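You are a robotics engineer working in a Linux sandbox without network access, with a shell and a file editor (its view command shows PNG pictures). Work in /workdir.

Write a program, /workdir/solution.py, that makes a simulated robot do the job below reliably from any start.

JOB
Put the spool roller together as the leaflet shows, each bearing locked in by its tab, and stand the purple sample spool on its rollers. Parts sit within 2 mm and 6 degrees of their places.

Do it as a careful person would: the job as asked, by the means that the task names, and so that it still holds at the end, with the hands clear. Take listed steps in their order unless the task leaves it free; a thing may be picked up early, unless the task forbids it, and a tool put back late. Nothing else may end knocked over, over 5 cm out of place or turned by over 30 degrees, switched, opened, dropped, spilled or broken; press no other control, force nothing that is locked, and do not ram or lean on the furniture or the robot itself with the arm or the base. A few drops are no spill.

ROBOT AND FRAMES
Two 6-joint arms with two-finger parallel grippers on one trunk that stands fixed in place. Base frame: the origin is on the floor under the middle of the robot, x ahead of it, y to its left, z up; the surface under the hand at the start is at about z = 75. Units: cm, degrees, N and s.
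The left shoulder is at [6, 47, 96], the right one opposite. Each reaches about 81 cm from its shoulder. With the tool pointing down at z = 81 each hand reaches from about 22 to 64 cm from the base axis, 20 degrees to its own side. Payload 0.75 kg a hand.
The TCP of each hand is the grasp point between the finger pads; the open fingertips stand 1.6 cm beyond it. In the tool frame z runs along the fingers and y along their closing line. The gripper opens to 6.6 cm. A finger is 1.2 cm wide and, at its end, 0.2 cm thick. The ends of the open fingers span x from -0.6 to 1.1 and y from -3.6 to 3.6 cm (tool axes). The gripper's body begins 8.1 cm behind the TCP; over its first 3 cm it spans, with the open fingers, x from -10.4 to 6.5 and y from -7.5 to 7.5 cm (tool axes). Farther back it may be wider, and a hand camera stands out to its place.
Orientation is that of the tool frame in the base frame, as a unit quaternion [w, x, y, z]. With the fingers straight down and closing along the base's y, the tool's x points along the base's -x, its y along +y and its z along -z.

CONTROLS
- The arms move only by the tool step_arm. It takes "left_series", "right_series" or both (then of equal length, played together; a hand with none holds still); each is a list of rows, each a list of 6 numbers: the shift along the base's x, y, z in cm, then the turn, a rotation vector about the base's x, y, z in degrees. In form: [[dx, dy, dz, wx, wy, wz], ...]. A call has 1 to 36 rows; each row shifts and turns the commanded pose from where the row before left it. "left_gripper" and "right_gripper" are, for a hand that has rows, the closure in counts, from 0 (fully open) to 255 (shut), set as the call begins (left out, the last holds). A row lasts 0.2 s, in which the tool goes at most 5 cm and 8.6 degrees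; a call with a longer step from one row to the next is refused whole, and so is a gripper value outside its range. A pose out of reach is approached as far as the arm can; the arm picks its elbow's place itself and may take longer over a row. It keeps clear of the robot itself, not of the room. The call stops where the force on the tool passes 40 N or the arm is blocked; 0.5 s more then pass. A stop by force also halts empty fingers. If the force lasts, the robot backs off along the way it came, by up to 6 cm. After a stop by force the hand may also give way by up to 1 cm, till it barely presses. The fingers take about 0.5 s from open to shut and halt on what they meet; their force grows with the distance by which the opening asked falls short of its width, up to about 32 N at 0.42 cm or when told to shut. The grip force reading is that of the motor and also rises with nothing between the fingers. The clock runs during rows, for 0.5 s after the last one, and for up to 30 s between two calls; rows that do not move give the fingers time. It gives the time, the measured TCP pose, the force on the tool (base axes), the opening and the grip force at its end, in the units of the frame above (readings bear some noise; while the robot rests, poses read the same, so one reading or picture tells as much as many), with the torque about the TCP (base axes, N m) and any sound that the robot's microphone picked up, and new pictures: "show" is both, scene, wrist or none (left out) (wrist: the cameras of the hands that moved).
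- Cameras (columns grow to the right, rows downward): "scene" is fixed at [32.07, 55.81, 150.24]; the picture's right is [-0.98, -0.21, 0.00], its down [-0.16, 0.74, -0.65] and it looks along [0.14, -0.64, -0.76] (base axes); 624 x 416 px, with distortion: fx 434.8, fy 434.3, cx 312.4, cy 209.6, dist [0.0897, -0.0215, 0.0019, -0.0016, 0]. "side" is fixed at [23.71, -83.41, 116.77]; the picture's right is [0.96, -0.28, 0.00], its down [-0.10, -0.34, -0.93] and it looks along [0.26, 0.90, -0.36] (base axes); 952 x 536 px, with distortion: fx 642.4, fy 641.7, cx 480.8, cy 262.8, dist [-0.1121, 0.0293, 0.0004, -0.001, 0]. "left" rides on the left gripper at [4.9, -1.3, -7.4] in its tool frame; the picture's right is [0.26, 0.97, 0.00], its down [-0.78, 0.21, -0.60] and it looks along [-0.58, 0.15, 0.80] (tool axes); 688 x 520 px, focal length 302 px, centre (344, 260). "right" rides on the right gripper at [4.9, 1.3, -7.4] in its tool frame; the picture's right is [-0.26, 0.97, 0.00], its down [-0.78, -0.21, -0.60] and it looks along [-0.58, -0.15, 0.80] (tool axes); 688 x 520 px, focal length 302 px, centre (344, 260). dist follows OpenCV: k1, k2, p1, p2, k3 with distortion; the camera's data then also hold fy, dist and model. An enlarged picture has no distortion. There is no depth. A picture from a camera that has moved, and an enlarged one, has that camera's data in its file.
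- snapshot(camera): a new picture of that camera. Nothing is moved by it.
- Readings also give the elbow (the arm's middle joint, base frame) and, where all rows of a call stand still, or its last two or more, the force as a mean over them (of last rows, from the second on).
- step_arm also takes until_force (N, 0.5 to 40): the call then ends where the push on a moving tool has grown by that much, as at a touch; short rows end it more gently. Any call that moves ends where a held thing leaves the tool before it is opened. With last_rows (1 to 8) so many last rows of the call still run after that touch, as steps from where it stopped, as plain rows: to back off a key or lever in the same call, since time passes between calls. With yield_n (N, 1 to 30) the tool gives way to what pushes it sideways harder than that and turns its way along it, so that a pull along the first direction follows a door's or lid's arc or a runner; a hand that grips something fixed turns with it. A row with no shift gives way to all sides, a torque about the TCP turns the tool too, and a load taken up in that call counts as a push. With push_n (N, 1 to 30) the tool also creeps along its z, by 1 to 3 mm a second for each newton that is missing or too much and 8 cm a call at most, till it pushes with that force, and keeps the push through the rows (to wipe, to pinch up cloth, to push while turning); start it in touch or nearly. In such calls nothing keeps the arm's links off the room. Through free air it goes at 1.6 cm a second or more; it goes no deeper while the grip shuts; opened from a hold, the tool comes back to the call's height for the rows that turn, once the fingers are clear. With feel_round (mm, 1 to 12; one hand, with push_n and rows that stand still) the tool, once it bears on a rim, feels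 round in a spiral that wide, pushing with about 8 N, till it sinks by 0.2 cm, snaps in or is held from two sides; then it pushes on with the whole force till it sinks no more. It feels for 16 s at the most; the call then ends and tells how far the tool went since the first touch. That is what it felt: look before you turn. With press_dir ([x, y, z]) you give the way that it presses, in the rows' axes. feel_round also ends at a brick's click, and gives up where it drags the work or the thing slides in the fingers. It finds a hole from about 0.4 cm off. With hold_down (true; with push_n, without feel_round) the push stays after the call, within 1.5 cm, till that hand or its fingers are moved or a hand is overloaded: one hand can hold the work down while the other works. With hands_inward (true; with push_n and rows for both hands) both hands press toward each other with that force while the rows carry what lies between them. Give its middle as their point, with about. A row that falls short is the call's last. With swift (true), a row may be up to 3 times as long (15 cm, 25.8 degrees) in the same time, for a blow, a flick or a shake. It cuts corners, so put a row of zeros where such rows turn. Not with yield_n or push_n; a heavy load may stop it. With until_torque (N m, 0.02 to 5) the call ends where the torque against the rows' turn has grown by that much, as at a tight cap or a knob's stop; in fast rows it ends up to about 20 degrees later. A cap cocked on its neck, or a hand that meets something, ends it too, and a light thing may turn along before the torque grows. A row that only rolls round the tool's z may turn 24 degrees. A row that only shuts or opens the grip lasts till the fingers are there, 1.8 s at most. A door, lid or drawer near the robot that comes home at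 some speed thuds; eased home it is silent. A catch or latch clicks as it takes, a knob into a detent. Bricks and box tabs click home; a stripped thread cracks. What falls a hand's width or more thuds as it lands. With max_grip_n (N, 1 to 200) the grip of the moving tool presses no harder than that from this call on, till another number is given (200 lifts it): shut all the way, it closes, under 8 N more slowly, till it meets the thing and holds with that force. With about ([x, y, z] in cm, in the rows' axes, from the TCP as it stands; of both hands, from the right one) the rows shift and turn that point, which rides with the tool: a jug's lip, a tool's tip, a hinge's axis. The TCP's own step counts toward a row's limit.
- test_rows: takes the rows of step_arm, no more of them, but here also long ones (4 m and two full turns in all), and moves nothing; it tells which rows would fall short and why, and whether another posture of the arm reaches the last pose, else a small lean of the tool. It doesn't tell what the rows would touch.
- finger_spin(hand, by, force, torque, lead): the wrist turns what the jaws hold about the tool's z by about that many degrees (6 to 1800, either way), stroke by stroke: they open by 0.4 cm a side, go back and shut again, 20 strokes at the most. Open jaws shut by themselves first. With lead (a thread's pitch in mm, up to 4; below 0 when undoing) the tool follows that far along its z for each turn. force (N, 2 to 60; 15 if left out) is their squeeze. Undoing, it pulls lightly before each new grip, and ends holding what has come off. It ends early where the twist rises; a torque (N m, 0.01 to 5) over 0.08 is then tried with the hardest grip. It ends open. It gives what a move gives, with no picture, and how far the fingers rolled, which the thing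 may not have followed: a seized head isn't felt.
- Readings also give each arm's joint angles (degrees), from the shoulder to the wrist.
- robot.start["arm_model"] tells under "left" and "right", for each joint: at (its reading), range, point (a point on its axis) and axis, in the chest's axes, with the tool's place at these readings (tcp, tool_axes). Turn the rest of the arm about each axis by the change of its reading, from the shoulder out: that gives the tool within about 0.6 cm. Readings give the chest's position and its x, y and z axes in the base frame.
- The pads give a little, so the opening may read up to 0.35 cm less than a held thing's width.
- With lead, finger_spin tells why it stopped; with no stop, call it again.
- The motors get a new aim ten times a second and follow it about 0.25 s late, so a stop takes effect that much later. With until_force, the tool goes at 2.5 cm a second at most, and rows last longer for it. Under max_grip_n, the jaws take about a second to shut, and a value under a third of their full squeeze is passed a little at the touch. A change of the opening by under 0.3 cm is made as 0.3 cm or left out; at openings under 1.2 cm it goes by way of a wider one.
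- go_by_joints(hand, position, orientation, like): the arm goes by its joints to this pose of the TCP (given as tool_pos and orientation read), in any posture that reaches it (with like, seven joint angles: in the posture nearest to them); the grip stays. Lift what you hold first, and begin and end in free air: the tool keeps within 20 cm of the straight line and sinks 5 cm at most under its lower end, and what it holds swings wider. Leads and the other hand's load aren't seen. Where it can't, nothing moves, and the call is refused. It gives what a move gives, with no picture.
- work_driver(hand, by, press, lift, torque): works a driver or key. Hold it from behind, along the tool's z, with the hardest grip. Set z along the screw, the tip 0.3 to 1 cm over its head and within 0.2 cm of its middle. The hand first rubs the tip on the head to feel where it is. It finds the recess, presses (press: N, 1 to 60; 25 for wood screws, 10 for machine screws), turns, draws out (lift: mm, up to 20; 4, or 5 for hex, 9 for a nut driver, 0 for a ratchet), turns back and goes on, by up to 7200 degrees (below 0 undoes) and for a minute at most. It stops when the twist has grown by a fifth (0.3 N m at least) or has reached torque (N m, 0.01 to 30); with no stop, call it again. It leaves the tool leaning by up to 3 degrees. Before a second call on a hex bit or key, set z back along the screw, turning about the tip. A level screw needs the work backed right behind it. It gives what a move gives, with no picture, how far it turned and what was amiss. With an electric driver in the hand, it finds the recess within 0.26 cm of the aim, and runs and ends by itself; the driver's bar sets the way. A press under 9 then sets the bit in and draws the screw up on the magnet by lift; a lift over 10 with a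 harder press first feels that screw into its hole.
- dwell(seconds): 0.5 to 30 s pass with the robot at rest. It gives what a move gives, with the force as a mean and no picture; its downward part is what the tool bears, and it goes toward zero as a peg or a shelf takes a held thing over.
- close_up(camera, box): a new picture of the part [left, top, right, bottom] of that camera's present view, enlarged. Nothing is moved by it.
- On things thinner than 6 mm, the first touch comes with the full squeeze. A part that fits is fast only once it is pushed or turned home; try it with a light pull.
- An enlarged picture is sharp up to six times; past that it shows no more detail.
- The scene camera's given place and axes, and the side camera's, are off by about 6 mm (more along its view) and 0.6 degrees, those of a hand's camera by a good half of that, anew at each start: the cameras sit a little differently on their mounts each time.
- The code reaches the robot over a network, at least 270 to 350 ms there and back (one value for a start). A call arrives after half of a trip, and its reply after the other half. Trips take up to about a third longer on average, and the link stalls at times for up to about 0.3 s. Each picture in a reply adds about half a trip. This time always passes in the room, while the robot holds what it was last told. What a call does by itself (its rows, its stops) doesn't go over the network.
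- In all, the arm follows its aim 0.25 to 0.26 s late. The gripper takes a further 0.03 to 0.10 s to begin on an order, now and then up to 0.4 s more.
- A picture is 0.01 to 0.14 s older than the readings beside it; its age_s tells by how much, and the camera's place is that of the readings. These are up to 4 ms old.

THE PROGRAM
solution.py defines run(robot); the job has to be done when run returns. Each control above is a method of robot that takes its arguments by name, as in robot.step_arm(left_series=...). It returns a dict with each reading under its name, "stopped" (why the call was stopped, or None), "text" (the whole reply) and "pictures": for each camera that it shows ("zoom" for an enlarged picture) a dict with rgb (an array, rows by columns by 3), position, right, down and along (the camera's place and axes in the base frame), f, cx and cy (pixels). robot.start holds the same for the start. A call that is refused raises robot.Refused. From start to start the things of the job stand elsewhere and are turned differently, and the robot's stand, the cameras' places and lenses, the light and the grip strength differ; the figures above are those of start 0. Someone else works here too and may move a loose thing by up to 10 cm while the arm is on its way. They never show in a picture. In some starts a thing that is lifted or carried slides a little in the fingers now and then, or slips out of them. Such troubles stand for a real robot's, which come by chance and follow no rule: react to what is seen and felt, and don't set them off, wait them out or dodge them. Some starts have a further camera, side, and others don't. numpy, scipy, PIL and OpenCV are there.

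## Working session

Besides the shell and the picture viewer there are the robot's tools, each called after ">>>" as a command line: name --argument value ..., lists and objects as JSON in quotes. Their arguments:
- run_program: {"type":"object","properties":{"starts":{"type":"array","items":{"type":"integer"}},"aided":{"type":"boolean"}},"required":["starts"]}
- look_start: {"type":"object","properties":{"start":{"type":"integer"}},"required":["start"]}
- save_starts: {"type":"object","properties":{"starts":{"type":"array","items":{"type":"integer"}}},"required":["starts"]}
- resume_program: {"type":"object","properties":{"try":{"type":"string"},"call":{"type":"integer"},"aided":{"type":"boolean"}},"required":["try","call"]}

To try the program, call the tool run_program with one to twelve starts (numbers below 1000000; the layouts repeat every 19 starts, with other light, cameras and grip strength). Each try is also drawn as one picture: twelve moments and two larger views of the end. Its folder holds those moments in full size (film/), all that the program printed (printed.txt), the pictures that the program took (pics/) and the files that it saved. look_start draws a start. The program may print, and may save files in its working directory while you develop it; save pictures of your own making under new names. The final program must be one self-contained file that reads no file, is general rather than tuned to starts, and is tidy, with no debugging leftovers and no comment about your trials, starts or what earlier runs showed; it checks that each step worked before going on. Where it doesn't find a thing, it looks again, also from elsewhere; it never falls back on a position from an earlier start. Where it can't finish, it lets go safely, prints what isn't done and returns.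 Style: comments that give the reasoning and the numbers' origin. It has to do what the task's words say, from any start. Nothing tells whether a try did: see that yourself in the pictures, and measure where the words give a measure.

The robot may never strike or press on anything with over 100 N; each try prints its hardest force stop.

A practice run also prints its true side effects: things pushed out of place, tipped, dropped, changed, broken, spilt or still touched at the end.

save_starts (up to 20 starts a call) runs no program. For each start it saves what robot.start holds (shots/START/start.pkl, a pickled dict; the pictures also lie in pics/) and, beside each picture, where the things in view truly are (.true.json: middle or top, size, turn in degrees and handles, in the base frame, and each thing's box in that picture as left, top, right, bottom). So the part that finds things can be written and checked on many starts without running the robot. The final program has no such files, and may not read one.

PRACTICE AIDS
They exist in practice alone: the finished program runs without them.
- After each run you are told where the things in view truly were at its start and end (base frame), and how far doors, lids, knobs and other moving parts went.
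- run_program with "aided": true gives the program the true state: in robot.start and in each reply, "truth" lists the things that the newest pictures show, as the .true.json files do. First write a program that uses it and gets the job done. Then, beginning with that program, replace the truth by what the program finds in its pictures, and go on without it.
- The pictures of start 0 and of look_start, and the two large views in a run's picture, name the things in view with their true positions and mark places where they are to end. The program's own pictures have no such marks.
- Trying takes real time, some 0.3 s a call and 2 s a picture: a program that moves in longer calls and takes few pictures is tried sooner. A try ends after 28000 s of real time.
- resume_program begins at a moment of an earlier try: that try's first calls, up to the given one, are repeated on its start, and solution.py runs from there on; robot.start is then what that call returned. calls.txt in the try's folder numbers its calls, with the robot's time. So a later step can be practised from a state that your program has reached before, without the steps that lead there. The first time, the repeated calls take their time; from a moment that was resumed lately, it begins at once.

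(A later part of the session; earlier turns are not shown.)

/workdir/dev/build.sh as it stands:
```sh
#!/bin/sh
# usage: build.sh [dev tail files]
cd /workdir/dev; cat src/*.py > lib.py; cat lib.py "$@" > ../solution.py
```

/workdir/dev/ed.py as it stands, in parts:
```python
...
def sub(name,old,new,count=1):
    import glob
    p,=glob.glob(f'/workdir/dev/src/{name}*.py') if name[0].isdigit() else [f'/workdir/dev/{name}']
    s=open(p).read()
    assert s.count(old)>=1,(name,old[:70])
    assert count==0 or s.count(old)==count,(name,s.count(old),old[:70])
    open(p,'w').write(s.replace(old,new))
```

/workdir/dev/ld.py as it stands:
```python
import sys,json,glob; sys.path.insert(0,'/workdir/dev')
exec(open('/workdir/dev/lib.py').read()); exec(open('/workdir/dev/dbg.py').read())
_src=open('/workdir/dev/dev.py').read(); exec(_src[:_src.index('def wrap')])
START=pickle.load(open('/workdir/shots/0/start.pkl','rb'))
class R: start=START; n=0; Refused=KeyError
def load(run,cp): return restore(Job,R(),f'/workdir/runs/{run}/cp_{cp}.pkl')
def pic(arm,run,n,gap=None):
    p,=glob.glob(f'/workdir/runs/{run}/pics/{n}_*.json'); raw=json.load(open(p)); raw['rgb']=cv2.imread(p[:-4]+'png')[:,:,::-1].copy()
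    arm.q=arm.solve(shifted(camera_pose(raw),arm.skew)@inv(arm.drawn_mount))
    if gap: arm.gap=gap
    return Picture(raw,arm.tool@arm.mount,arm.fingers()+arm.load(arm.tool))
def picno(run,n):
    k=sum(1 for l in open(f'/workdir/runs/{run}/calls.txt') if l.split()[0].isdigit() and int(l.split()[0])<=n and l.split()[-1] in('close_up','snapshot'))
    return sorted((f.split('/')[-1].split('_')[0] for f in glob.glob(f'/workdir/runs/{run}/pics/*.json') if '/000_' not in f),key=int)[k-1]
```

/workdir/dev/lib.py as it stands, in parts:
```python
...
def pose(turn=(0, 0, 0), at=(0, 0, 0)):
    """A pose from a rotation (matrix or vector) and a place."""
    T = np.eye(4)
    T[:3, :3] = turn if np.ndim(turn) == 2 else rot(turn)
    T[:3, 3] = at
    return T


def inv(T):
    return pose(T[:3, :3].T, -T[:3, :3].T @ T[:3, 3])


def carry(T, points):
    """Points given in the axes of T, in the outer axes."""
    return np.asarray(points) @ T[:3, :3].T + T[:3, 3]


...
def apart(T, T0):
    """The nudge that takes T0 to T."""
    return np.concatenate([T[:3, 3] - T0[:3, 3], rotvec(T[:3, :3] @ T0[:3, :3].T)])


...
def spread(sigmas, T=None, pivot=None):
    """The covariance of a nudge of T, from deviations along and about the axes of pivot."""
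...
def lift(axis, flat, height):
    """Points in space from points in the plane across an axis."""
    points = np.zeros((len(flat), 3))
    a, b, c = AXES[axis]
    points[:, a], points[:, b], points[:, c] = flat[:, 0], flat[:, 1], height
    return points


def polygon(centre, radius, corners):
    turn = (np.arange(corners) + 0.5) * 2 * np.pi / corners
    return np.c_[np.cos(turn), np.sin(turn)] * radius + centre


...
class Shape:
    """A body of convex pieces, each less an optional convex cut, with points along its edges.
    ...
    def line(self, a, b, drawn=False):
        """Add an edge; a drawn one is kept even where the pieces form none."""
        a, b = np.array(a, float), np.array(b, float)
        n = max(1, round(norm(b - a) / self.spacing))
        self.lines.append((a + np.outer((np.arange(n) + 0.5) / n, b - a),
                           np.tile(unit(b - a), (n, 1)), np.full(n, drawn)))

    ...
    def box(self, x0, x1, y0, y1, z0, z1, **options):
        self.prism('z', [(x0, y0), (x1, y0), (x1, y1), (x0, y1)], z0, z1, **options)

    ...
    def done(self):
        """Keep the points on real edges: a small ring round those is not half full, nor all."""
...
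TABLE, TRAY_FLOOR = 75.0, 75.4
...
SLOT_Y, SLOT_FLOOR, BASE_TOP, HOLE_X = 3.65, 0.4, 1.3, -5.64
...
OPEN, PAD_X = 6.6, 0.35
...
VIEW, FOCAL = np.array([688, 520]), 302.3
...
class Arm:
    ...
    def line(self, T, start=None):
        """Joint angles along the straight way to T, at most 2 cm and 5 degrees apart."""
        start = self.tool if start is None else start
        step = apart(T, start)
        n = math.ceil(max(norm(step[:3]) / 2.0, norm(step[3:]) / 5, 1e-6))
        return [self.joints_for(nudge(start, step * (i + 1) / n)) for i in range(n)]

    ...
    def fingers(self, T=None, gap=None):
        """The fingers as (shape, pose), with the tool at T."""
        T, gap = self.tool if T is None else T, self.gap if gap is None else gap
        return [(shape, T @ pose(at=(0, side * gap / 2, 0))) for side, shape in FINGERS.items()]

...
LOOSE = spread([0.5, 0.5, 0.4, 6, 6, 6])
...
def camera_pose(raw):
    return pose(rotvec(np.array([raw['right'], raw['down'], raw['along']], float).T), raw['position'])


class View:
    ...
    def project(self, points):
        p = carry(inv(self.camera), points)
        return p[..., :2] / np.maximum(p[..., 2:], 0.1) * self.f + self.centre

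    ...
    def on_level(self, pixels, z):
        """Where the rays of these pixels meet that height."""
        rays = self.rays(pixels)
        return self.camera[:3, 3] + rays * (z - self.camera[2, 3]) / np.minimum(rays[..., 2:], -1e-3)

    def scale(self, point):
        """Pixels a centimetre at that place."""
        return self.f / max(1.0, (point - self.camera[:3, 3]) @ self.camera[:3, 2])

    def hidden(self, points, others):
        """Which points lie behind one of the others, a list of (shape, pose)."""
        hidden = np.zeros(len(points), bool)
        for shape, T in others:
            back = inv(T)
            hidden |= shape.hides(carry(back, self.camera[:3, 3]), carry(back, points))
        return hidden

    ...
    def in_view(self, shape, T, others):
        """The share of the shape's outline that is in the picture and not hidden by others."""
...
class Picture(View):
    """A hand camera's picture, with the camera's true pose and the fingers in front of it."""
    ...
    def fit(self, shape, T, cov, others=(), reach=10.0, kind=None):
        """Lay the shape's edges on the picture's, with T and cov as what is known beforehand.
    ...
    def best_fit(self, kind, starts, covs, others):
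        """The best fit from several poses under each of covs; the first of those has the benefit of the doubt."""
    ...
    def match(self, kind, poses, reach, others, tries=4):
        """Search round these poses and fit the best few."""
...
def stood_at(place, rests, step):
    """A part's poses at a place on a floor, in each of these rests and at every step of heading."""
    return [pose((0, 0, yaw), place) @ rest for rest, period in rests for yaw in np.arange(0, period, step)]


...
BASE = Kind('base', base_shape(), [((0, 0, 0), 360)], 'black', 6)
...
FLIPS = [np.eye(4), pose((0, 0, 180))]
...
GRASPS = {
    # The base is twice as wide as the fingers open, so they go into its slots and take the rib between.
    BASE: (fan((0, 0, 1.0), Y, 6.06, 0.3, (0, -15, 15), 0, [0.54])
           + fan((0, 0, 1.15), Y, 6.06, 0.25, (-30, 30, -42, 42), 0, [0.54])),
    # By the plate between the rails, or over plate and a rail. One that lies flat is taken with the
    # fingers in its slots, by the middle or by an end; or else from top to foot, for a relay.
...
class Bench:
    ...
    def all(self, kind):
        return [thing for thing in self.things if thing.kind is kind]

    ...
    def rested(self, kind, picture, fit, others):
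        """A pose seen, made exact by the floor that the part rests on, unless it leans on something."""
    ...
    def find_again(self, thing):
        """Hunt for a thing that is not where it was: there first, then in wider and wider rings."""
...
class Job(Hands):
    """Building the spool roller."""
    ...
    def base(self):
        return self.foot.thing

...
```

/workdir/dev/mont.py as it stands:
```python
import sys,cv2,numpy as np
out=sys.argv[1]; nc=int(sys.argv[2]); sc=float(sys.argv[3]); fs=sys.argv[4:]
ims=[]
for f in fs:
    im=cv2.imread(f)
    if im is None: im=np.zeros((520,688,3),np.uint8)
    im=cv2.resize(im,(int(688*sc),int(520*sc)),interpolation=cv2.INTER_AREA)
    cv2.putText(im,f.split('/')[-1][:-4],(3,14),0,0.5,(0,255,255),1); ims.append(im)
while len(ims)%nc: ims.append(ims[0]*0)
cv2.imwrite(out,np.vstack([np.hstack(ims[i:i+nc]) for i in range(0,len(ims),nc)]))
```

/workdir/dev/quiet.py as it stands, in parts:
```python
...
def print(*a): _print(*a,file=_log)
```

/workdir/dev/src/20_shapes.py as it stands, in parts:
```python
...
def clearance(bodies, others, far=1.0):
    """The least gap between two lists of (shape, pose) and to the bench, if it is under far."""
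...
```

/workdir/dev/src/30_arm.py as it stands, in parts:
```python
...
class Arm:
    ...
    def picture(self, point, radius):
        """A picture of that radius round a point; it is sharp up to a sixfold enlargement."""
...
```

```bash
cd /workdir/dev; grep -n "def base_shape" -A32 src/20_shapes.py; grep -n "def spool_shape" -A12 src/20_shapes.py
```

```text
265:def base_shape():
266-    """Origin under the middle; the slots run along x, and the square hole lies at -x."""
267-    s = Shape(0.3)
268-    s.box(-6.6, 6.6, -6.5, 6.5, 0, SLOT_FLOOR, edges=False)
269-    for m in (-1, 1):
270-        for y0, y1 in ((0.62, 3.03), (4.27, 6.5)):
271-            s.box(-6.6, 6.6, m * y0, m * y1, 0, BASE_TOP, edges=False)
272-        for k in (-1, 1):
273-            s.box(k * 5.24, k * 6.6, m * 3.03, m * 4.27, 0, BASE_TOP, edges=False)
274-            s.line((k * 5.24, m * 3.03, BASE_TOP), (k * 5.24, m * 4.27, BASE_TOP))
275-            s.line((-5.24, m * (SLOT_Y + k * 0.62), BASE_TOP), (5.24, m * (SLOT_Y + k * 0.62), BASE_TOP))
276-        s.box(m * 6.6, HOLE_X + m * 0.52, -0.62, 0.62, 0, BASE_TOP, edges=False)
277-        s.line((HOLE_X - 0.52, m * 0.62, BASE_TOP), (HOLE_X + 0.52, m * 0.62, BASE_TOP))
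278-        s.line((HOLE_X + m * 0.52, -0.62, BASE_TOP), (HOLE_X + m * 0.52, 0.62, BASE_TOP))
279-        # The outer edges end short of the rounded corners.
280-        for z in (0, BASE_TOP):
281-            s.line((m * 6.6, -5.9, z), (m * 6.6, 5.9, z), drawn=True)
282-            s.line((-6, m * 6.5, z), (6, m * 6.5, z), drawn=True)
283-    return s.done()
284-
285-
286-def spool_shape():
287-    """Flanges and wound filament about the y axis."""
288-    s = Shape(0.5)
289-    hub = drum('y', (0, 0), 2.7, -4, 4)
290-    s.cylinder('y', (0, 0), 5.7, -2.21, 2.21, cut=hub)
291-    for m in (-1, 1):
292-        s.cylinder('y', (0, 0), 6.6, m * 2.21, m * 2.5, cut=hub)
293-        s.circle('y', (0, 0), 2.7, m * 2.5)
294-    return s.done()
295-
296-
297-def rails_shape(inner, outer, half_length, height):
286:def spool_shape():
287-    """Flanges and wound filament about the y axis."""
288-    s = Shape(0.5)
289-    hub = drum('y', (0, 0), 2.7, -4, 4)
290-    s.cylinder('y', (0, 0), 5.7, -2.21, 2.21, cut=hub)
291-    for m in (-1, 1):
292-        s.cylinder('y', (0, 0), 6.6, m * 2.21, m * 2.5, cut=hub)
293-        s.circle('y', (0, 0), 2.7, m * 2.5)
294-    return s.done()
295-
296-
297-def rails_shape(inner, outer, half_length, height):
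298-    """Two low rails along y, on which a round part lies."""
```

```bash
cd /workdir/runs/049_start190; python3 ../../dev/mont.py /tmp/m.png 3 0.7 p022* p023* p026* p027* p030* p037*; ls ../050_start196/pics | head -3; ls ../049_start190/pics 2>/dev/null | head -3
```

```text
000_left.json
000_left.png
000_right.json
```

View /tmp/m.png

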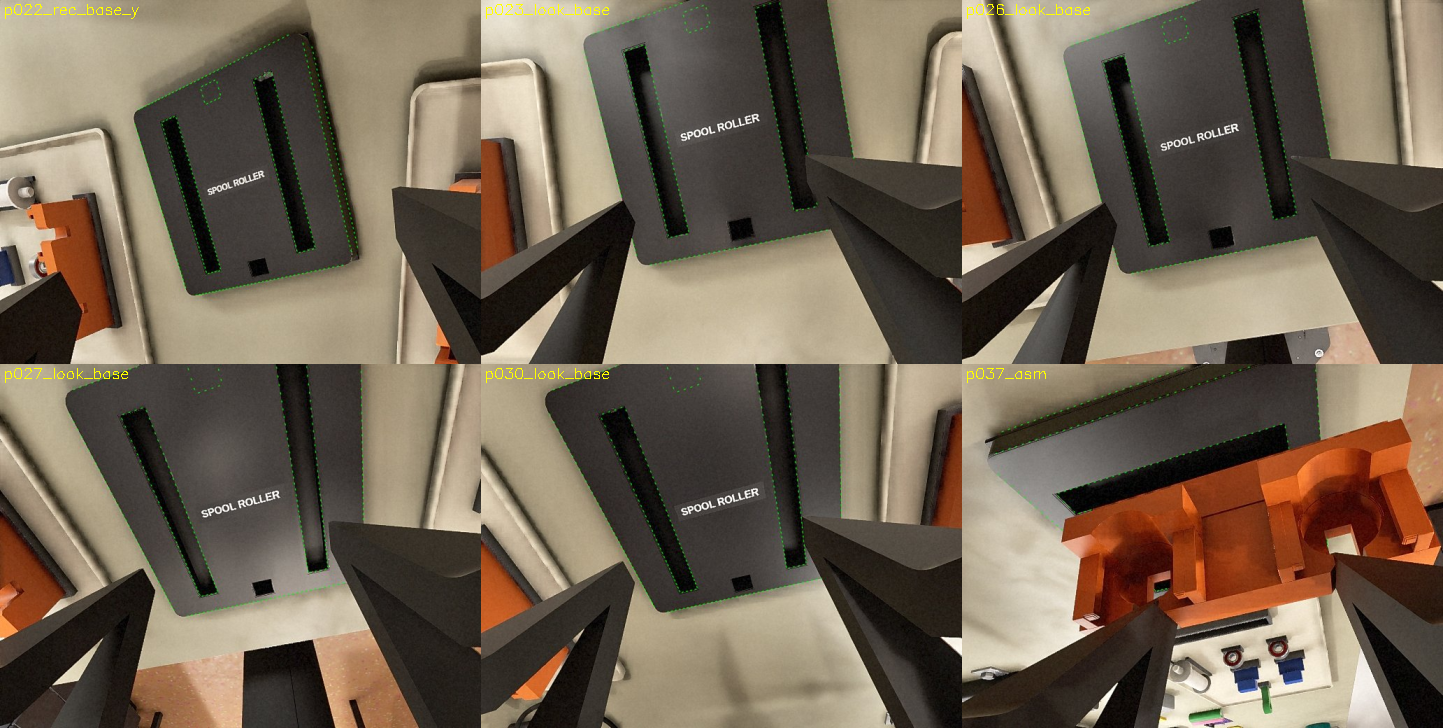

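```bash
cd /workdir/dev; sed -n 1,135p src/20_shapes.py
```

```text
# ------------------------------------------------------------------------------------------- Shapes

# For each axis: the two coordinates across it, and its own.
AXES = {'x': (1, 2, 0), 'y': (2, 0, 1), 'z': (0, 1, 2)}


def lift(axis, flat, height):
    """Points in space from points in the plane across an axis."""
    points = np.zeros((len(flat), 3))
    a, b, c = AXES[axis]
    points[:, a], points[:, b], points[:, c] = flat[:, 0], flat[:, 1], height
    return points


def polygon(centre, radius, corners):
    turn = (np.arange(corners) + 0.5) * 2 * np.pi / corners
    return np.c_[np.cos(turn), np.sin(turn)] * radius + centre


def hull(points):
    """The planes (normal, distance) of the convex body round these points."""
    return np.unique(np.round(ConvexHull(points).equations * [1, 1, 1, -1], 6) + 0.0, axis=0)


def drum(axis, centre, radius, start, end):
    """The planes of a cylinder, with enough of them to keep within a third of a millimetre."""
    flat = polygon(centre, radius, 48 if radius > 3 else 24)
    return hull(np.vstack([lift(axis, flat, start), lift(axis, flat, end)]))


class Shape:
    """A body of convex pieces, each less an optional convex cut, with points along its edges.

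    The one model serves to fit pictures, to tell what hides what, and to keep clear.
    """

    # The normal of a face that has to be in view for the body to be recognised.
    face = None

    def __init__(self, spacing):
        self.spacing = spacing
        self.pieces, self.drums, self.lines = [], [], []

    def line(self, a, b, drawn=False):
        """Add an edge; a drawn one is kept even where the pieces form none."""
        a, b = np.array(a, float), np.array(b, float)
        n = max(1, round(norm(b - a) / self.spacing))
        self.lines.append((a + np.outer((np.arange(n) + 0.5) / n, b - a),
                           np.tile(unit(b - a), (n, 1)), np.full(n, drawn)))

    def circle(self, axis, centre, radius, height, drawn=False):
        rim = polygon(0, 1, max(12, round(2 * np.pi * radius / self.spacing)))
        self.lines.append((lift(axis, rim * radius + centre, height),
                           lift(axis, rim[:, ::-1] * [-1, 1], 0), np.full(len(rim), drawn)))

    def loft(self, bottom, top, cut=None, edges=True):
        self.pieces.append((hull(np.vstack([bottom, top])), cut))
        for i in range(len(top) if edges else 0):
            self.line(bottom[i - 1], bottom[i])
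            self.line(top[i - 1], top[i])
            self.line(bottom[i], top[i])

    def prism(self, axis, corners, start, end, **options):
        corners = np.array(corners, float)
        self.loft(lift(axis, corners, start), lift(axis, corners, end), **options)

    def box(self, x0, x1, y0, y1, z0, z1, **options):
        self.prism('z', [(x0, y0), (x1, y0), (x1, y1), (x0, y1)], z0, z1, **options)

    def cylinder(self, axis, centre, radius, start, end, cut=None, rims=True):
        self.pieces.append((drum(axis, centre, radius, start, end), cut))
        for height in (start, end) if rims else ():
            self.circle(axis, centre, radius, height)
        n = max(2, round(abs(end - start) / self.spacing))
        self.drums.append((axis, np.array(centre, float), radius, start + (np.arange(n) + 0.5) / n * (end - start)))

    def done(self):
        """Keep the points on real edges: a small ring round those is not half full, nor all."""
        points, tangents, drawn = map(np.concatenate, zip(*self.lines))
        a = unit(np.cross(tangents, np.eye(3)[np.abs(tangents).argmin(1)]))
        ring = polygon(0, 1, 16)
        ring = a[:, None] * ring[:, :1] + np.cross(tangents, a)[:, None] * ring[:, 1:]
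        solid = self.distance(points[:, None] + 0.03 * ring) < 1e-6
        count = solid.sum(1)
        keep = drawn | ((count > 0) & (count <= 6)) | ((count >= 10) & (count <= 14))
        first = np.unique(np.round(points / 0.02).astype(int), axis=0, return_index=True)[1]
        keep &= np.isin(np.arange(len(points)), first)
        self.points, self.tangents = points[keep], tangents[keep]
        self.outward = unit((ring * ~solid[..., None]).sum(1)[keep])
        self.skin = np.vstack([self.points] + [lift(axis, polygon(centre, radius, 12), height)
                                               for axis, centre, radius, heights in self.drums
                                               for height in heights[::4]])
        self.low, self.high = self.skin.min(0), self.skin.max(0)
        self.centre = (self.low + self.high) / 2
        self.radius = np.linalg.norm(self.skin - self.centre, axis=1).max()
        return self

    def distance(self, points):
        """How far points lie outside the body; too little off corners, which errs safe."""
        nearest = np.full(points.shape[:-1], np.inf)
        for planes, cut in self.pieces:
            d = (points @ planes[:, :3].T - planes[:, 3]).max(-1)
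            if cut is not None:
                d = np.maximum(d, -(points @ cut[:, :3].T - cut[:, 3]).max(-1))
            nearest = np.minimum(nearest, d)
        return nearest

    def nearest(self, points, far):
        """The least distance of these points, if it is under far."""
        near = points[((points > self.low - far) & (points < self.high + far)).all(1)]
        return min(far, self.distance(near).min()) if len(near) else far

    def edges(self, eye):
        """Points, tangents and outward ways of all edges, with the round sides as seen from eye."""
        found = [(self.points, self.tangents, self.outward)]
        for axis, centre, radius, heights in self.drums:
            x, y = eye[list(AXES[axis][:2])] - centre
            for side in (-1, 1):
                turn = math.atan2(y, x) + side * math.acos(radius / max(radius, math.hypot(x, y)))
                way = np.tile([math.cos(turn), math.sin(turn)], (len(heights), 1))
                found.append((lift(axis, centre + radius * way, heights),
                              lift(axis, 0 * way, 1), lift(axis, 0.1 * way, 0)))
        return map(np.concatenate, zip(*found))

    def hides(self, eye, points):
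        """Which of the sight lines from eye to points pass through the body."""
        rays = (points - eye).astype(np.float32)
        along = np.clip(rays @ (self.centre - eye) / (rays * rays).sum(1), 0, 1)
        near = np.linalg.norm(eye + along[:, None] * rays - self.centre, axis=1) < self.radius + 0.3
        hidden = np.zeros(len(points), bool)

        def span(planes, rays):
            """Where each ray enters and leaves a convex piece, as shares of its length."""
            slope = planes[:, :3].astype(np.float32) @ rays.T + np.float32(1e-12)
            t = (planes[:, 3] - planes[:, :3] @ eye).astype(np.float32)[:, None] / slope
```

```bash
cd /workdir/dev; grep -n "def picture" -A32 src/30_arm.py; cat dbg.py; cat ed.py; head -12 ../runs/049_start190/calls.txt
```

```text
268:    def picture(self, point, radius):
269-        """A picture of that radius round a point; it is sharp up to a sixfold enlargement."""
270-        x, y, z = carry(inv(self.tool @ self.mount), point)
271-        z = max(z, 1.0)
272-        half = VIEW / 2 * np.clip(radius * FOCAL / z / (VIEW[1] / 2), 1 / 6, 1)
273-        middle = np.clip(VIEW / 2 + np.array([x, y]) * FOCAL / z, half, VIEW - half)
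274-        reply = self.robot.close_up(camera=self.name, box=[round(v) for v in (*(middle - half), *(middle + half))])
275-        raw, = reply['pictures'].values()
276-        # Between calls the arm creeps by 0.1 mm a second; the camera's given place tells how far.
277-        self.q = self.solve(shifted(camera_pose(raw), self.skew) @ inv(self.drawn_mount))
278-        return Picture(raw, self.tool @ self.mount, self.fingers() + self.load(self.tool))
279-
280-
import pickle, time
np.set_printoptions(precision=2, suppress=True, linewidth=170)
def draw(pic,items,others=(),im=None,col=(0,255,0)):
    if im is None: im=np.uint8((pic.rgb[:,:,::-1]/255.)**.75*255).copy()
    for shape,T in items:
        P,u,n=pic.outline(shape,T,others)
        for p,m in zip(u-0.5,n):
            t=np.array([m[1],-m[0]])*1.2
            cv2.line(im,tuple(np.int32((p-t)*16)),tuple(np.int32((p+t)*16)),col,1,cv2.LINE_AA,4)
    return im
def heading(T): return math.atan2(T[1,0],T[0,0])/RAD
import sys
def sub(name,old,new,count=1):
    import glob
    p,=glob.glob(f'/workdir/dev/src/{name}*.py') if name[0].isdigit() else [f'/workdir/dev/{name}']
    s=open(p).read()
    assert s.count(old)>=1,(name,old[:70])
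    assert count==0 or s.count(old)==count,(name,s.count(old),old[:70])
    open(p,'w').write(s.replace(old,new))
1 1.0 s go_by_joints
2 2.0 s go_by_joints
3 5.9 s step_arm
4 10.4 s step_arm
5 10.7 s snapshot
6 18.1 s step_arm
7 18.5 s snapshot
8 22.3 s step_arm
9 26.8 s step_arm
10 27.1 s snapshot
11 34.6 s step_arm
12 34.9 s snapshot
```

```bash
cd /workdir/dev; cat > h1.py <<'EOF'
from ld import *
import os
def hole_shape():
    s=Shape(0.1); s.box(HOLE_X-.52,HOLE_X+.52,-.62,.62,BASE_TOP-.001,BASE_TOP,edges=False) if 0 else None
    return s
out=[]
runs=sys.argv[1:]
for run in runs:
    fs=sorted(glob.glob(f'/workdir/runs/{run}/pics/*_zoom.json'),key=lambda f:int(f.split('/')[-1].split('_')[0]))
    b=Job(R())
    k=0
    for f in fs[48:76]:
        raw=json.load(open(f)); raw['rgb']=cv2.imread(f[:-4]+'png')[:,:,::-1].copy()
        cam=camera_pose(raw); arm=b.left
        tool=cam@inv(b.left.drawn_mount)
        # fingers of both mounts, open
        fing=arm.fingers(cam@inv(b.left.drawn_mount),OPEN)+arm.fingers(cam@inv(b.right.drawn_mount),OPEN)
        P=Picture(raw,cam,fing)
        mid=P.on_level(P.centre,TABLE+1)
        if abs(mid[1])>17 or P.scale(mid)>45: continue
        T,_,share=P.match(BASE,stood_at((*mid[:2],TABLE),BASE.rests,12),6,fing)
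        T,_,share=P.best_fit(BASE,[T@pose((0,0,t)) for t in (0,90)],[spread([1,1,1,6,6,6])],fing)
        if share<0.75: continue
        out.append((f,T,fing,share)); k+=1
    print(run,k,flush=True)
pickle.dump([(f,T,s) for f,T,_,s in out],open(f'/tmp/holes_{runs[0]}.pkl','wb'))
EOF
export OMP_NUM_THREADS=1; (timeout 550 python3 h1.py $(cd ../runs; ls -d 049*) > /tmp/h1a.txt 2>&1 &) ; timeout 550 python3 h1.py $(cd ../runs; ls -d 050*) 2>&1 | tr '\n' ' '; sleep 10; cat /tmp/h1a.txt | tr '\n' ' '
```

```text
050_start196 3 050_start197 1 050_start198 2 050_start199 0 050_start200 0 050_start201 1 050_start202 3 050_start203 8 050_start204 2 050_start205 2 050_start206 4 050_start207 0 049_start184 0 049_start185 0 049_start186 0 049_start187 0 049_start188 0 049_start189 0 049_start190 0 049_start191 0 049_start192 0 049_start193 0 049_start194 0 049_start195 0 
```

```bash
cd /workdir/dev; cat > h2.py <<'EOF'
from ld import *
s=Shape(0.1); s.box(HOLE_X-.52,HOLE_X+.52,-.62,.62,BASE_TOP-.001,BASE_TOP); HOLE=s.done() if 0 else None
def hole_shape():
    s=Shape(0.1)
    s.pieces=BASE.shape.pieces
    for m in (-1,1):
        s.line((HOLE_X - 0.52, m * 0.62, BASE_TOP), (HOLE_X + 0.52, m * 0.62, BASE_TOP))
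        s.line((HOLE_X + m * 0.52, -0.62, BASE_TOP), (HOLE_X + m * 0.52, 0.62, BASE_TOP))
    return s.done()
HOLE=hole_shape(); print(len(HOLE.points))
b=Job(R()); arm=b.left; ims=[]
for f,T,share in pickle.load(open('/tmp/holes_050_start196.pkl','rb')):
    raw=json.load(open(f)); raw['rgb']=cv2.imread(f[:-4]+'png')[:,:,::-1].copy(); cam=camera_pose(raw)
    fing=arm.fingers(cam@inv(b.left.drawn_mount),OPEN)+arm.fingers(cam@inv(b.right.drawn_mount),OPEN)
    P=Picture(raw,cam,fing); row=[]
    for F in FLIPS:
        U=T@F
        sh=P.fit(HOLE,U,spread([.03]*3+[.1]*3),fing,4)[2]; vw=P.in_view(HOLE,U,fing)
        g=lambda pts: np.median([P.rgb[y,x].astype(float).mean()+4 for x,y in np.clip(P.project(carry(U,pts)),0,VIEW-1).astype(int)])
        ins=g(lift('z',polygon((HOLE_X,0),.3,12),BASE_TOP)); outs=g(np.array([(HOLE_X+x,y,BASE_TOP) for x in(-.3,0,.3) for y in(-1.2,-1,1,1.2)]))
        row.append('sh %.2f vw %.2f ratio %.2f (%3.0f)'%(sh,vw,ins/outs,outs))
        c=P.project(carry(U,(HOLE_X,0,BASE_TOP))); r=int(1.6*P.scale(carry(U,(HOLE_X,0,BASE_TOP))))
        im=np.uint8((P.rgb[:,:,::-1]/255.)**.6*255); im=cv2.getRectSubPix(im,(2*r,2*r),tuple(map(float,c))); ims.append(cv2.resize(im,(90,90)))
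    print(f.split('/')[3][4:],f.split('/')[-1][:3],'%.2f'%share,*row,sep=' | ')
while len(ims)%14: ims.append(ims[0]*0)
cv2.imwrite('/tmp/m.png',np.vstack([np.hstack(ims[i:i+14]) for i in range(0,len(ims),14)]))
EOF
OMP_NUM_THREADS=1 python3 h2.py
```

```text
44
start196 | 157 | 0.76 | sh 0.84 vw 1.00 ratio 0.56 ( 14) | sh 0.92 vw 1.00 ratio 0.58 (  9)
start196 | 168 | 0.77 | sh 0.75 vw 1.00 ratio 0.64 ( 20) | sh 0.82 vw 1.00 ratio 0.86 ( 12)
start196 | 175 | 0.98 | sh 0.80 vw 1.00 ratio 0.16 ( 39) | sh 0.21 vw 0.67 ratio 1.01 ( 41)
start197 | 170 | 0.80 | sh 1.00 vw 1.00 ratio 0.81 (  9) | sh 1.00 vw 1.00 ratio 1.00 ( 49)
start198 | 138 | 0.98 | sh 0.91 vw 1.00 ratio 0.07 ( 76) | sh 0.22 vw 0.53 ratio 0.79 ( 26)
start198 | 156 | 0.75 | sh 0.25 vw 1.00 ratio 0.98 ( 31) | sh 0.43 vw 1.00 ratio 1.03 ( 52)
start201 | 149 | 0.80 | sh 1.00 vw 1.00 ratio 3.10 ( 16) | sh 0.00 vw 0.00 ratio 0.25 ( 37)
start202 | 128 | 0.90 | sh 0.00 vw 0.00 ratio 0.83 ( 69) | sh 0.00 vw 0.00 ratio 1.30 ( 77)
start202 | 129 | 0.96 | sh 0.00 vw 0.00 ratio 1.27 ( 69) | sh 0.00 vw 0.00 ratio 1.41 ( 52)
start202 | 158 | 0.81 | sh 0.52 vw 1.00 ratio 0.78 ( 94) | sh 0.02 vw 1.00 ratio 1.06 ( 41)
start203 | 141 | 0.99 | sh 1.00 vw 1.00 ratio 0.16 ( 36) | sh 0.50 vw 1.00 ratio 1.02 ( 31)
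start203 | 142 | 0.99 | sh 1.00 vw 1.00 ratio 0.17 ( 38) | sh 0.39 vw 1.00 ratio 1.03 ( 33)
start203 | 163 | 0.99 | sh 1.00 vw 1.00 ratio 0.13 ( 40) | sh 0.00 vw 0.13 ratio 1.02 ( 27)
start203 | 164 | 0.97 | sh 1.00 vw 1.00 ratio 0.13 ( 39) | sh 0.00 vw 0.27 ratio 1.01 ( 26)
start203 | 181 | 0.99 | sh 1.00 vw 1.00 ratio 0.11 ( 44) | sh 0.43 vw 1.00 ratio 0.93 ( 28)
start203 | 182 | 0.98 | sh 0.55 vw 1.00 ratio 0.89 ( 30) | sh 1.00 vw 1.00 ratio 0.15 ( 47)
start203 | 186 | 0.98 | sh 1.00 vw 1.00 ratio 0.17 ( 34) | sh 0.59 vw 1.00 ratio 0.94 ( 24)
start203 | 203 | 1.00 | sh 1.00 vw 1.00 ratio 0.15 ( 36) | sh 0.27 vw 1.00 ratio 1.00 ( 38)
start204 | 130 | 0.87 | sh 0.00 vw 0.00 ratio 1.00 (178) | sh 0.00 vw 0.00 ratio 0.95 ( 49)
start204 | 132 | 0.96 | sh 0.11 vw 0.60 ratio 0.93 ( 35) | sh 1.00 vw 1.00 ratio 0.05 (101)
start205 | 137 | 0.96 | sh 1.00 vw 1.00 ratio 0.04 (133) | sh 0.00 vw 0.47 ratio 0.94 ( 35)
start205 | 156 | 0.80 | sh 0.48 vw 1.00 ratio 0.70 ( 93) | sh 0.00 vw 1.00 ratio 1.04 ( 39)
start206 | 131 | 0.97 | sh 1.00 vw 1.00 ratio 0.14 ( 34) | sh 0.23 vw 1.00 ratio 0.99 ( 19)
start206 | 132 | 0.98 | sh 1.00 vw 1.00 ratio 0.15 ( 36) | sh 0.25 vw 1.00 ratio 0.93 ( 22)
start206 | 135 | 0.97 | sh 0.91 vw 1.00 ratio 0.25 ( 20) | sh 0.20 vw 1.00 ratio 1.01 ( 22)
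start206 | 159 | 0.99 | sh 0.93 vw 1.00 ratio 0.14 ( 33) | sh 0.20 vw 1.00 ratio 0.97 ( 42)
```

View /tmp/m.png

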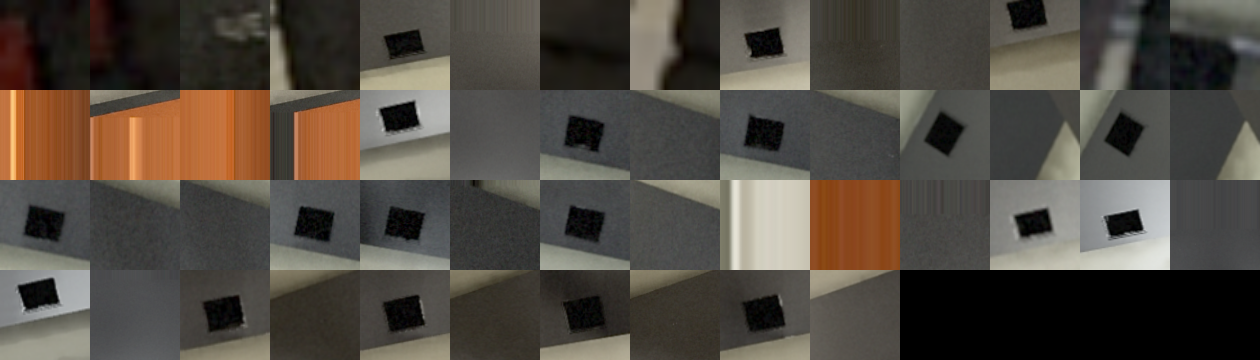

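```bash
cd /workdir/dev; cp -r src src_bak13b; cat > f1.py <<'EOF'
from ed import sub
sub('40','''    def merit(self, kind, fit, others):''','''    def right_way_round(self, T, others):
        """Above 0 if a base at T has its ends right, below 0 if swapped, and 0 if the picture shows neither.

        Only the square hole tells them apart: it is at most a quarter as bright as the top beside it.
        """
        points = np.array([(HOLE_X + x, y, BASE_TOP) for y in (-0.25, 0.25, -1.1, 1.1) for x in (-0.25, 0, 0.25)])
        votes = 0
        for side, flip in zip((1, -1), FLIPS):
            spots = carry(T @ flip, points)
            pixels = self.project(spots)
            if ((pixels > 0) & (pixels < VIEW - 1)).all() and not self.hidden(spots, others).any():
                x, y = pixels.astype(int).T
                hole, top = np.median(self.rgb[y, x].mean(1).reshape(2, -1), axis=1) + 4
                votes += side * (int(hole < 0.5 * top) - int(hole > 0.75 * top))
        return votes

    def merit(self, kind, fit, others):''')
sub('70','''        thing.T = self.rested(kind, picture, fit, others)
        return True
''','''        thing.T = self.rested(kind, picture, fit, others)
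        if kind is BASE and picture.right_way_round(T, others) < 0:
            thing.T = thing.T @ FLIPS[1]
        return True
''')
sub('70','''            # Only the square hole tells the base's two ends apart.
            quarters = [T @ pose((0, 0, turn)) for turn in (0, 90, 180, 270)]
            T, _, share = fit = picture.best_fit(kind, quarters, [LOOSE], others)
''','''            # The base is all but square, and a search can't tell its sides apart.
            T = picture.best_fit(kind, [T, T @ pose((0, 0, 90))], [LOOSE], others)[0]
            votes = picture.right_way_round(T, others)
            if not votes:
                return None
            T, _, share = fit = picture.best_fit(kind, [T @ FLIPS[votes < 0]], [LOOSE], others)
''')
sub('90','''                        # While nothing stands on it, it can be put back.
                        self.base.seat, self.foot.thing = None, None
''','''                        # While nothing stands on it, it is found like any loose part, and can be put back.
                        base, self.foot.thing = self.base, None
                        base.seat = None
                        self.find_again(base)
''')
sub('85','''        gaps = [arm.grasp.gap + more for more in (0, 0.6, 1.2) if arm.grasp.gap + more <= OPEN]
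''','''        # Fingers that are in a frame's slots must not open against it, or it would hang on them.
        gaps = [gap for gap in arm.grasp.gap + np.array([0.6, 1.2])
                if gap <= OPEN and clearance(arm.fingers(T, gap), arm.load(T)) > 0.15] + [arm.grasp.gap]
''')
EOF
PYTHONPATH=. python3 f1.py; grep -n "def clearance" -A16 src/20_shapes.py; grep -n "def fingers" -A22 src/30_arm.py; cd ../runs;  awk '/CHAOS drop .* roller/{f=1} f' 049_start189/log.txt | grep -v "^  scan" | sed 's/  */ /g; s/\[ /[/g' | cut -c1-170 | head -24
```

```text
173:def clearance(bodies, others, far=1.0):
174-    """The least gap between two lists of (shape, pose) and to the bench, if it is under far."""
175-    for shape, T in bodies:
176-        middle = carry(T, shape.centre)
177-        if middle[2] - shape.radius < TABLE + far:
178-            far = min(far, (shape.skin @ T[2, :3]).min() + T[2, 3] - TABLE)
179-        for other, U in others:
180-            if far > 0 and norm(carry(U, other.centre) - middle) < shape.radius + other.radius + far:
181-                between = inv(U) @ T
182-                far = other.nearest(carry(between, shape.skin), far)
183-                far = shape.nearest(carry(inv(between), other.skin), far)
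184-    return far
185-
186-
187-# ------------------------------------------------------------------ The kit, its trays and the hand
188-# The bench's height is given. All other sizes were measured on enlarged pictures of the things,
189-# to about 0.2 mm; the bearing is a standard 608 (22 x 8 x 7 mm).
231:    def fingers(self, T=None, gap=None):
232-        """The fingers as (shape, pose), with the tool at T."""
233-        T, gap = self.tool if T is None else T, self.gap if gap is None else gap
234-        return [(shape, T @ pose(at=(0, side * gap / 2, 0))) for side, shape in FINGERS.items()]
235-
236-    def bulk(self, T):
237-        """The gripper's body and the forearm as (shape, pose), with the tool at T."""
238-        _, axes, points = self.links(self.joints_for(T) + self.errors[:6])
239-        along = unit(points[3] - points[2])
240-        forearm = self.foot @ pose(np.array([np.cross(axes[2], along), axes[2], along]).T, points[2])
241-        return [(PALM, T), (FOREARM_BODY, forearm)]
242-
243-    def load(self, T):
244-        return [(self.held.shape, T @ self.hold)] if self.held else []
245-
246-    def body(self, T, gap):
247-        return self.fingers(T, gap) + self.bulk(T) + self.load(T)
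248-
249-    def sight(self, point, turn, tilt):
250-        """A way up from point: tilt off the vertical, and turned inward from the way to the shoulder."""
251-        x, y, _ = self.shoulder - point
252-        return rot((0, 0, math.atan2(y, x) / RAD + self.side * turn)) @ rot((0, tilt, 0)) @ UP
253-
CHAOS drop 289 left roller 11 15 [34.84 6.88 83.57]
 shut 0.00
Trying again: chaos: the held thing left the tool
 recover 291 [(0.0, array([16.21, 5.07, -6.84, -0.31, -0.43, 4.07]))]
 FIND AGAIN roller [34.82 6.94 76.3 ]
 recognise left roller no [39.01 13.4 78.17] sp 0.20 sh 0.48 vw 1.00 col 0.42 p061_rec_roller_n
 recognise left roller no [34.03 5.26 76.32] sp 0.10 sh 0.58 vw 0.53 col 1.00 p062_rec_roller_n
 recognise left roller no [34.41 18.36 76.69] sp 0.12 sh 0.43 vw 0.39 col 0.40 p063_rec_roller_n
 recognise left roller no [38.98 13.4 78.18] sp 0.23 sh 0.46 vw 1.00 col 0.38 p064_rec_roller_n
 recognise left roller no [35.8 20.05 76.99] sp 0.05 sh 0.41 vw 0.92 col 0.12 p065_rec_roller_n
 recognise left roller no [35.42 5.48 77.61] sp 0.26 sh 0.45 vw 0.60 col 0.91 p066_rec_roller_n
 recognise left roller no [34.76 6.93 76.62] sp 0.30 sh 0.40 vw 0.56 col 0.67 p067_rec_roller_n
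 recognise left roller no [38.4 24.52 76.66] sp 0.11 sh 0.50 vw 0.61 col 0.23 p068_rec_roller_n
 recognise left roller no [38.48 25.27 77.77] sp 0.08 sh 0.53 vw 0.53 col 0.29 p069_rec_roller_n
 recognise left roller no [32.14 12.35 76.65] sp 0.02 sh 0.38 vw 0.95 col 0.14 p070_rec_roller_n
 recognise left roller no [33.43 4.46 76.33] sp 0.30 sh 0.51 vw 0.45 col 1.00 p071_rec_roller_n
 recognise left roller no [34.74 5.03 76.3 ] sp 0.00 sh 0.54 vw 0.49 col 0.97 p072_rec_roller_n
 recognise left roller no [33.25 5.25 76.33] sp 0.29 sh 0.53 vw 0.47 col 1.00 p073_rec_roller_n
 recognise left roller no [38.74 -11.59 75.55] sp 0.29 sh 0.43 vw 0.72 col 0.96 p074_rec_roller_n
 recognise left roller no [33.06 7.13 76.29] sp 0.04 sh 0.45 vw 0.53 col 0.91 p075_rec_roller_n
 recognise left roller no [35.21 5.93 76.32] sp 0.23 sh 0.60 vw 0.54 col 0.90 p076_rec_roller_n
 recognise left roller no [36.26 6.77 76.38] sp 0.40 sh 0.55 vw 0.47 col 0.80 p077_rec_roller_n
 recognise left roller no [31.17 11.02 76.44] sp 0.01 sh 0.64 vw 0.60 col 0.52 p078_rec_roller_n
 recognise left roller no [34.83 6.52 76.28] sp 0.31 sh 0.43 vw 0.49 col 0.90 p079_rec_roller_n
```

```bash
cd /workdir/runs; python3 ../dev/mont.py /tmp/m.png 3 0.66 049_start189/p06{2,6,7}_* 049_start192/p156* $(ls 049_start195/p*_rec_tab_y.jpg | tail -1) $(ls 049_start195/p*tab*.jpg | tail -1); cd ../dev; cat > t1.py <<'EOF'
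from ld import *
b=Job(R()); arm=b.left
for k,gs in GRASPS.items():
    rows={}
    for g in gs:
        T=pose(at=(0,0,120)); L=[(k.shape,T@inv(g.pose))]
        rows.setdefault((g.width,round(g.gap,2)),[]).append([clearance(arm.fingers(T,g.gap+m),L) for m in (0,.6,1.2)])
    for key,v in rows.items(): print(k.name,key,np.min(v,0),np.max(v,0))
EOF
./build.sh; python3 t1.py
```

```text
base (6.06, 6.6) [ 0.14 -0.03 -0.2 ] [ 0.27  0.17 -0.05]
frame (1.13, 2.33) [0.15 0.34 0.54] [0.28 0.36 0.58]
frame (1.76, 2.96) [0.6  0.77 0.77] [0.6  0.88 0.88]
frame (5.17, 5.57) [ 0.09 -0.18 -0.24] [ 0.16 -0.11 -0.2 ]
frame (1.78, 2.18) [ 0.09 -0.18 -0.22] [ 0.16 -0.12 -0.22]
frame (5.0, 5.9) [0.45 0.75 1.  ] [0.45 0.75 1.  ]
frame (5.0, 5.5) [0.25 0.55 0.77] [0.25 0.55 0.85]
roller (1.8, 2.7) [0.44 0.62 0.86] [0.48 0.78 1.  ]
roller (1.8, 2.3) [0.26 0.5  0.72] [0.29 0.58 0.88]
bearing (2.2, 3.1) [0.41 0.71 1.  ] [0.45 0.75 1.  ]
bearing (2.2, 2.7) [0.23 0.51 0.81] [0.26 0.55 0.85]
bearing (0.7, 1.6) [0.45 0.75 1.  ] [0.45 0.75 1.  ]
bearing (0.7, 1.2) [0.25 0.55 0.85] [0.25 0.55 0.85]
tab (2.2, 3.1) [0.11 0.33 0.65] [0.4  0.41 0.66]
tab (2.2, 2.7) [0.14 0.2  0.44] [0.25 0.4  0.48]
tab (1.2, 2.1) [0.45 0.75 1.  ] [0.45 0.75 1.  ]
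tab (1.2, 1.7) [0.25 0.55 0.85] [0.25 0.55 0.85]
tab (1.2, 2.2) [0.02 0.02 0.02] [0.02 0.02 0.02]
tab (3.0, 3.9) [0.45 0.75 1.  ] [0.45 0.75 1.  ]
tab (3.0, 3.5) [0.25 0.55 0.85] [0.25 0.55 0.85]
tab (0.3, 1.5) [0.6 0.9 1. ] [0.6 0.9 1. ]
guide (1.0, 1.9) [0.45 0.75 1.  ] [0.45 0.75 1.  ]
guide (1.0, 1.5) [0.25 0.55 0.85] [0.25 0.55 0.85]
guide (2.0, 2.9) [0.42 0.7  1.  ] [0.48 0.77 1.  ]
guide (2.0, 2.5) [0.23 0.5  0.8 ] [0.28 0.58 0.87]
spool (5.0, 6.6) [0.8 1.  1. ] [0.8 1.  1. ]
spool (4.0, 5.4) [-0.12 -0.11 -0.05] [0.31 0.43 0.56]
```

View /tmp/m.png

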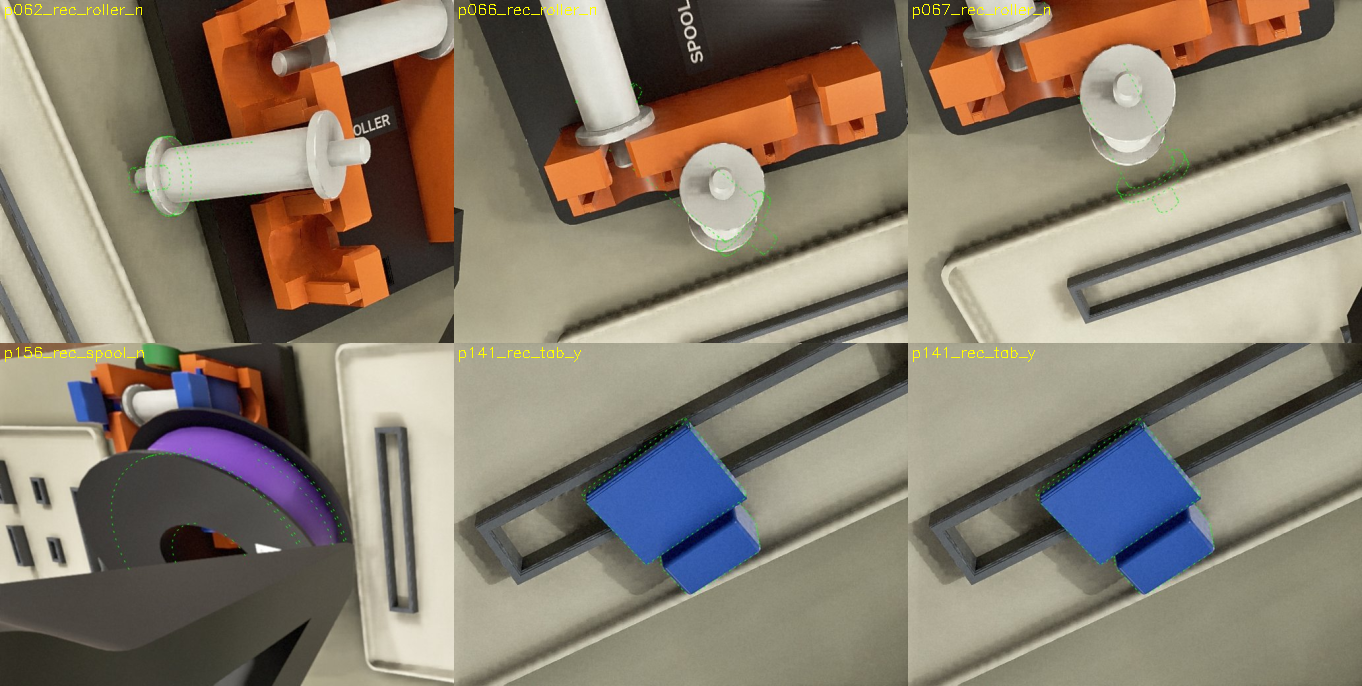

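```bash
cd /workdir/runs; for f in 0[34]*/log.txt; do grep -n -B14 "stopped in row.*left the tool" $f | awk -v f=$f '/ take [0-9]/{t=$0} /put_down/{t=t" PD"} /Trying again: stopped/{print f, t, "|", $0; t=""}' | sed 's/  */ /g; s/\[ /[/g; s/: the held.*//; s/cost.*lean/lean/; s/\/log.txt//; s/Trying again: stopped//' | cut -c1-150; done; grep -c "left the tool" 048*/printed.txt 050*/printed.txt | grep -v ":0"
```

```text
037_start135 68- take 124 left frame lean 20 [49.39 8.42 77.9 ] | 73: in row 9 (left hand)
040_start140 94- take 161 right base lean 15 [49.44 -4.35 75.64] PD | 101: in row 4 (right hand)
040_start141 93- take 161 right frame lean 0 [36.13 -14.29 77.9 ] | 98: in row 6 (right hand)
042_start148 59- take 95 right base lean 0 [42.92 -9.53 75.65] PD | 66: in row 5 (right hand)
047_start164 176- take 324 left bearing lean 25 [31.08 10.15 76.49] | 182: in row 15 (left hand)
049_start185 58- take 101 right base lean 0 [47.73 -10.74 75.65] PD | 66: in row 5 (right hand)
049_start190 94- take 178 right frame lean 38 [46.55 4.36 77.54] | 103: in row 6 (right hand)
048_start172/printed.txt:1
048_start175/printed.txt:2
```

```bash
cd /workdir/runs; grep -H "Trying again" 03[5-9]*/log.txt 04[0-7]*/log.txt 048*/printed.txt 050*/printed.txt 2>/dev/null | sed 's/.*Trying again: //; s/row [0-9]* ([a-z]* hand)/row/' | cut -c1-70 | sort | uniq -c | sort -rn; ls -d 03[5-9]* 04[0-8]* 050* | sed 's/_.*//' | uniq -c | tr '\n' ' '; grep -l "left the tool" 0*/log.txt 0*/printed.txt | grep -v ^049 | tr '\n' ' '; sed -n 58,68p 049_start185/log.txt | sed 's/  */ /g' | cut -c1-140;  sed -n 94,108p 049_start190/log.txt | sed 's/  */ /g' | cut -c1-140
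```

```text
     10 the base has been moved
     10 no grasp suits the tab
      9 no grasp suits the frame
      9 a bearing does not go home
      8 stopped in row: the held thing left the tool; the commanded pose is no
      4 the roller does not go in
      4 the roller does not go down
      4 the fingers shut to the wrong width for the bearing
      4 no grasp suits the bearing
      3 the bearing sits badly in the fingers
      2 the tab does not sit right
      2 the tab does not find the face of the frame
      2 the spool does not show between the fingers
      2 the guide sits badly in the fingers
      2 the fingers shut to the wrong width for the roller
      2 the fingers do not get round the base
      2 the bearing does not sit right
      1 the tab does not show between the fingers
      1 the tab does not go in
      1 the tab does not go down
      1 the spool is held off its place
      1 the spool has slid
      1 the spool does not sit right
      1 the guide has slid
      1 the frame does not go in
      1 the frame does not go down
      1 the fingers shut to the wrong width for the tab
      1 the fingers shut to the wrong width for the frame
      1 the fingers shut to the wrong width for the base
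      1 the fingers do not get round the frame
      1 035       1 036      12 037       1 038       1 039      12 040       1 041      12 042       2 043       3 044       3 045       1 046      12 047      12 048      12 050 021_start67/log.txt 021_start68/log.txt 022_start87/log.txt 025_start91/log.txt 025_start92/log.txt 025_start93/log.txt 025_start94/log.txt 028_start102/log.txt 037_start135/log.txt 040_start140/log.txt 040_start141/log.txt 042_start148/log.txt 047_start164/log.txt 048_start172/printed.txt 048_start175/printed.txt  take 101 right base cost 1.7 w 6.06 gap 6.60 lean 0 [ 47.73 -10.74 75.65]
 last look 0.84 p020_lastlook
 shut 6.00
 took gap 6.00 miss [ 0.02 0. -0.05 0. 0.02 0. ]
 put_down 110 base [42.83 -7.06 75. ]
 hold 112 True [-0.03 -0. -0.03 -0.23 -0.4 0.06] raw [-0.04 -0. -0.02 -0.24 -0.4 0.06] lean 0 sp 0.33 sh 0.95 vw 0.62 col 0.77 p021_hold
 STOPPED 113 stopped in row 5 (right hand): the held thing left the tool; the commanded pose is now the measured one
 take_aim 113 right q [ 47.73 49.62 65.61 0.12 63.63 -131.98] slack [ 0.01 1.07 -0.09 -0.16 0.32 0.32] sag [ 0. -0.34 -0.09 0.04 -0.12 -0.01
Trying again: stopped in row 5 (right hand): the held thing left the tool; the commanded pose is now the measured one
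 recover 114 [(0.0, array([-4.66, -3.89, -0.65, 0.39, 0.62, 2.54]))]
 FIND AGAIN base [42.87 -7.08 75.65]
 take 178 right frame cost 8.8 w 5.17 gap 5.57 lean 38 [46.55 4.36 77.54]
 last look 0.97 p035_lastlook
 shut 5.10
 took gap 5.10 miss [ 0. -0.02 -0.01 0.06 0. 0. ]
 hold 190 True [ 0.04 0.02 0.03 -0.39 0.27 -0.06] raw [ 0.03 0.02 0.04 -0.39 0.27 -0.06] lean 30 sp 0.00 sh 0.90 vw 0.90 col 1.00 p036_hold
 assembly 192 right True [-0.02 -0.01 -0.02 -0.08 -0.07 0.05] z 74.98 whole 0.98 sp 0.52 sh 0.97 vw 0.37 col 0.80 p037_asm
 end_in 193
 STOPPED 194 stopped in row 6 (right hand): the held thing left the tool; the commanded pose is now the measured one
 take_aim 194 right q [ 38. 38.31 81.32 36.77 50.06 -70.35] slack [-0.22 0.84 -0.48 0.02 0.14 -0.03] sag [-0.01 -0.19 -0.17 -0.13 0.2 0.24]
Trying again: stopped in row 6 (right hand): the held thing left the tool; the commanded pose is now the measured one
 recover 195 [(0.0, array([ -3.26, -3.14, -8.27, 11.84, 5. , -176.09]))]
 FIND AGAIN frame [43.32 -7.04 78.8 ]
 recognise right frame YES [43.52 -6.93 78.42] sp 0.04 sh 0.95 vw 0.98 col 0.92 p038_rec_frame_y
 scan right [43.32 -7.04 76. ] t 472 cpu 59 []
 FOUND frame [43.47 -7.46 79.33] up [0.1 0. 0.99] yaw -180
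```

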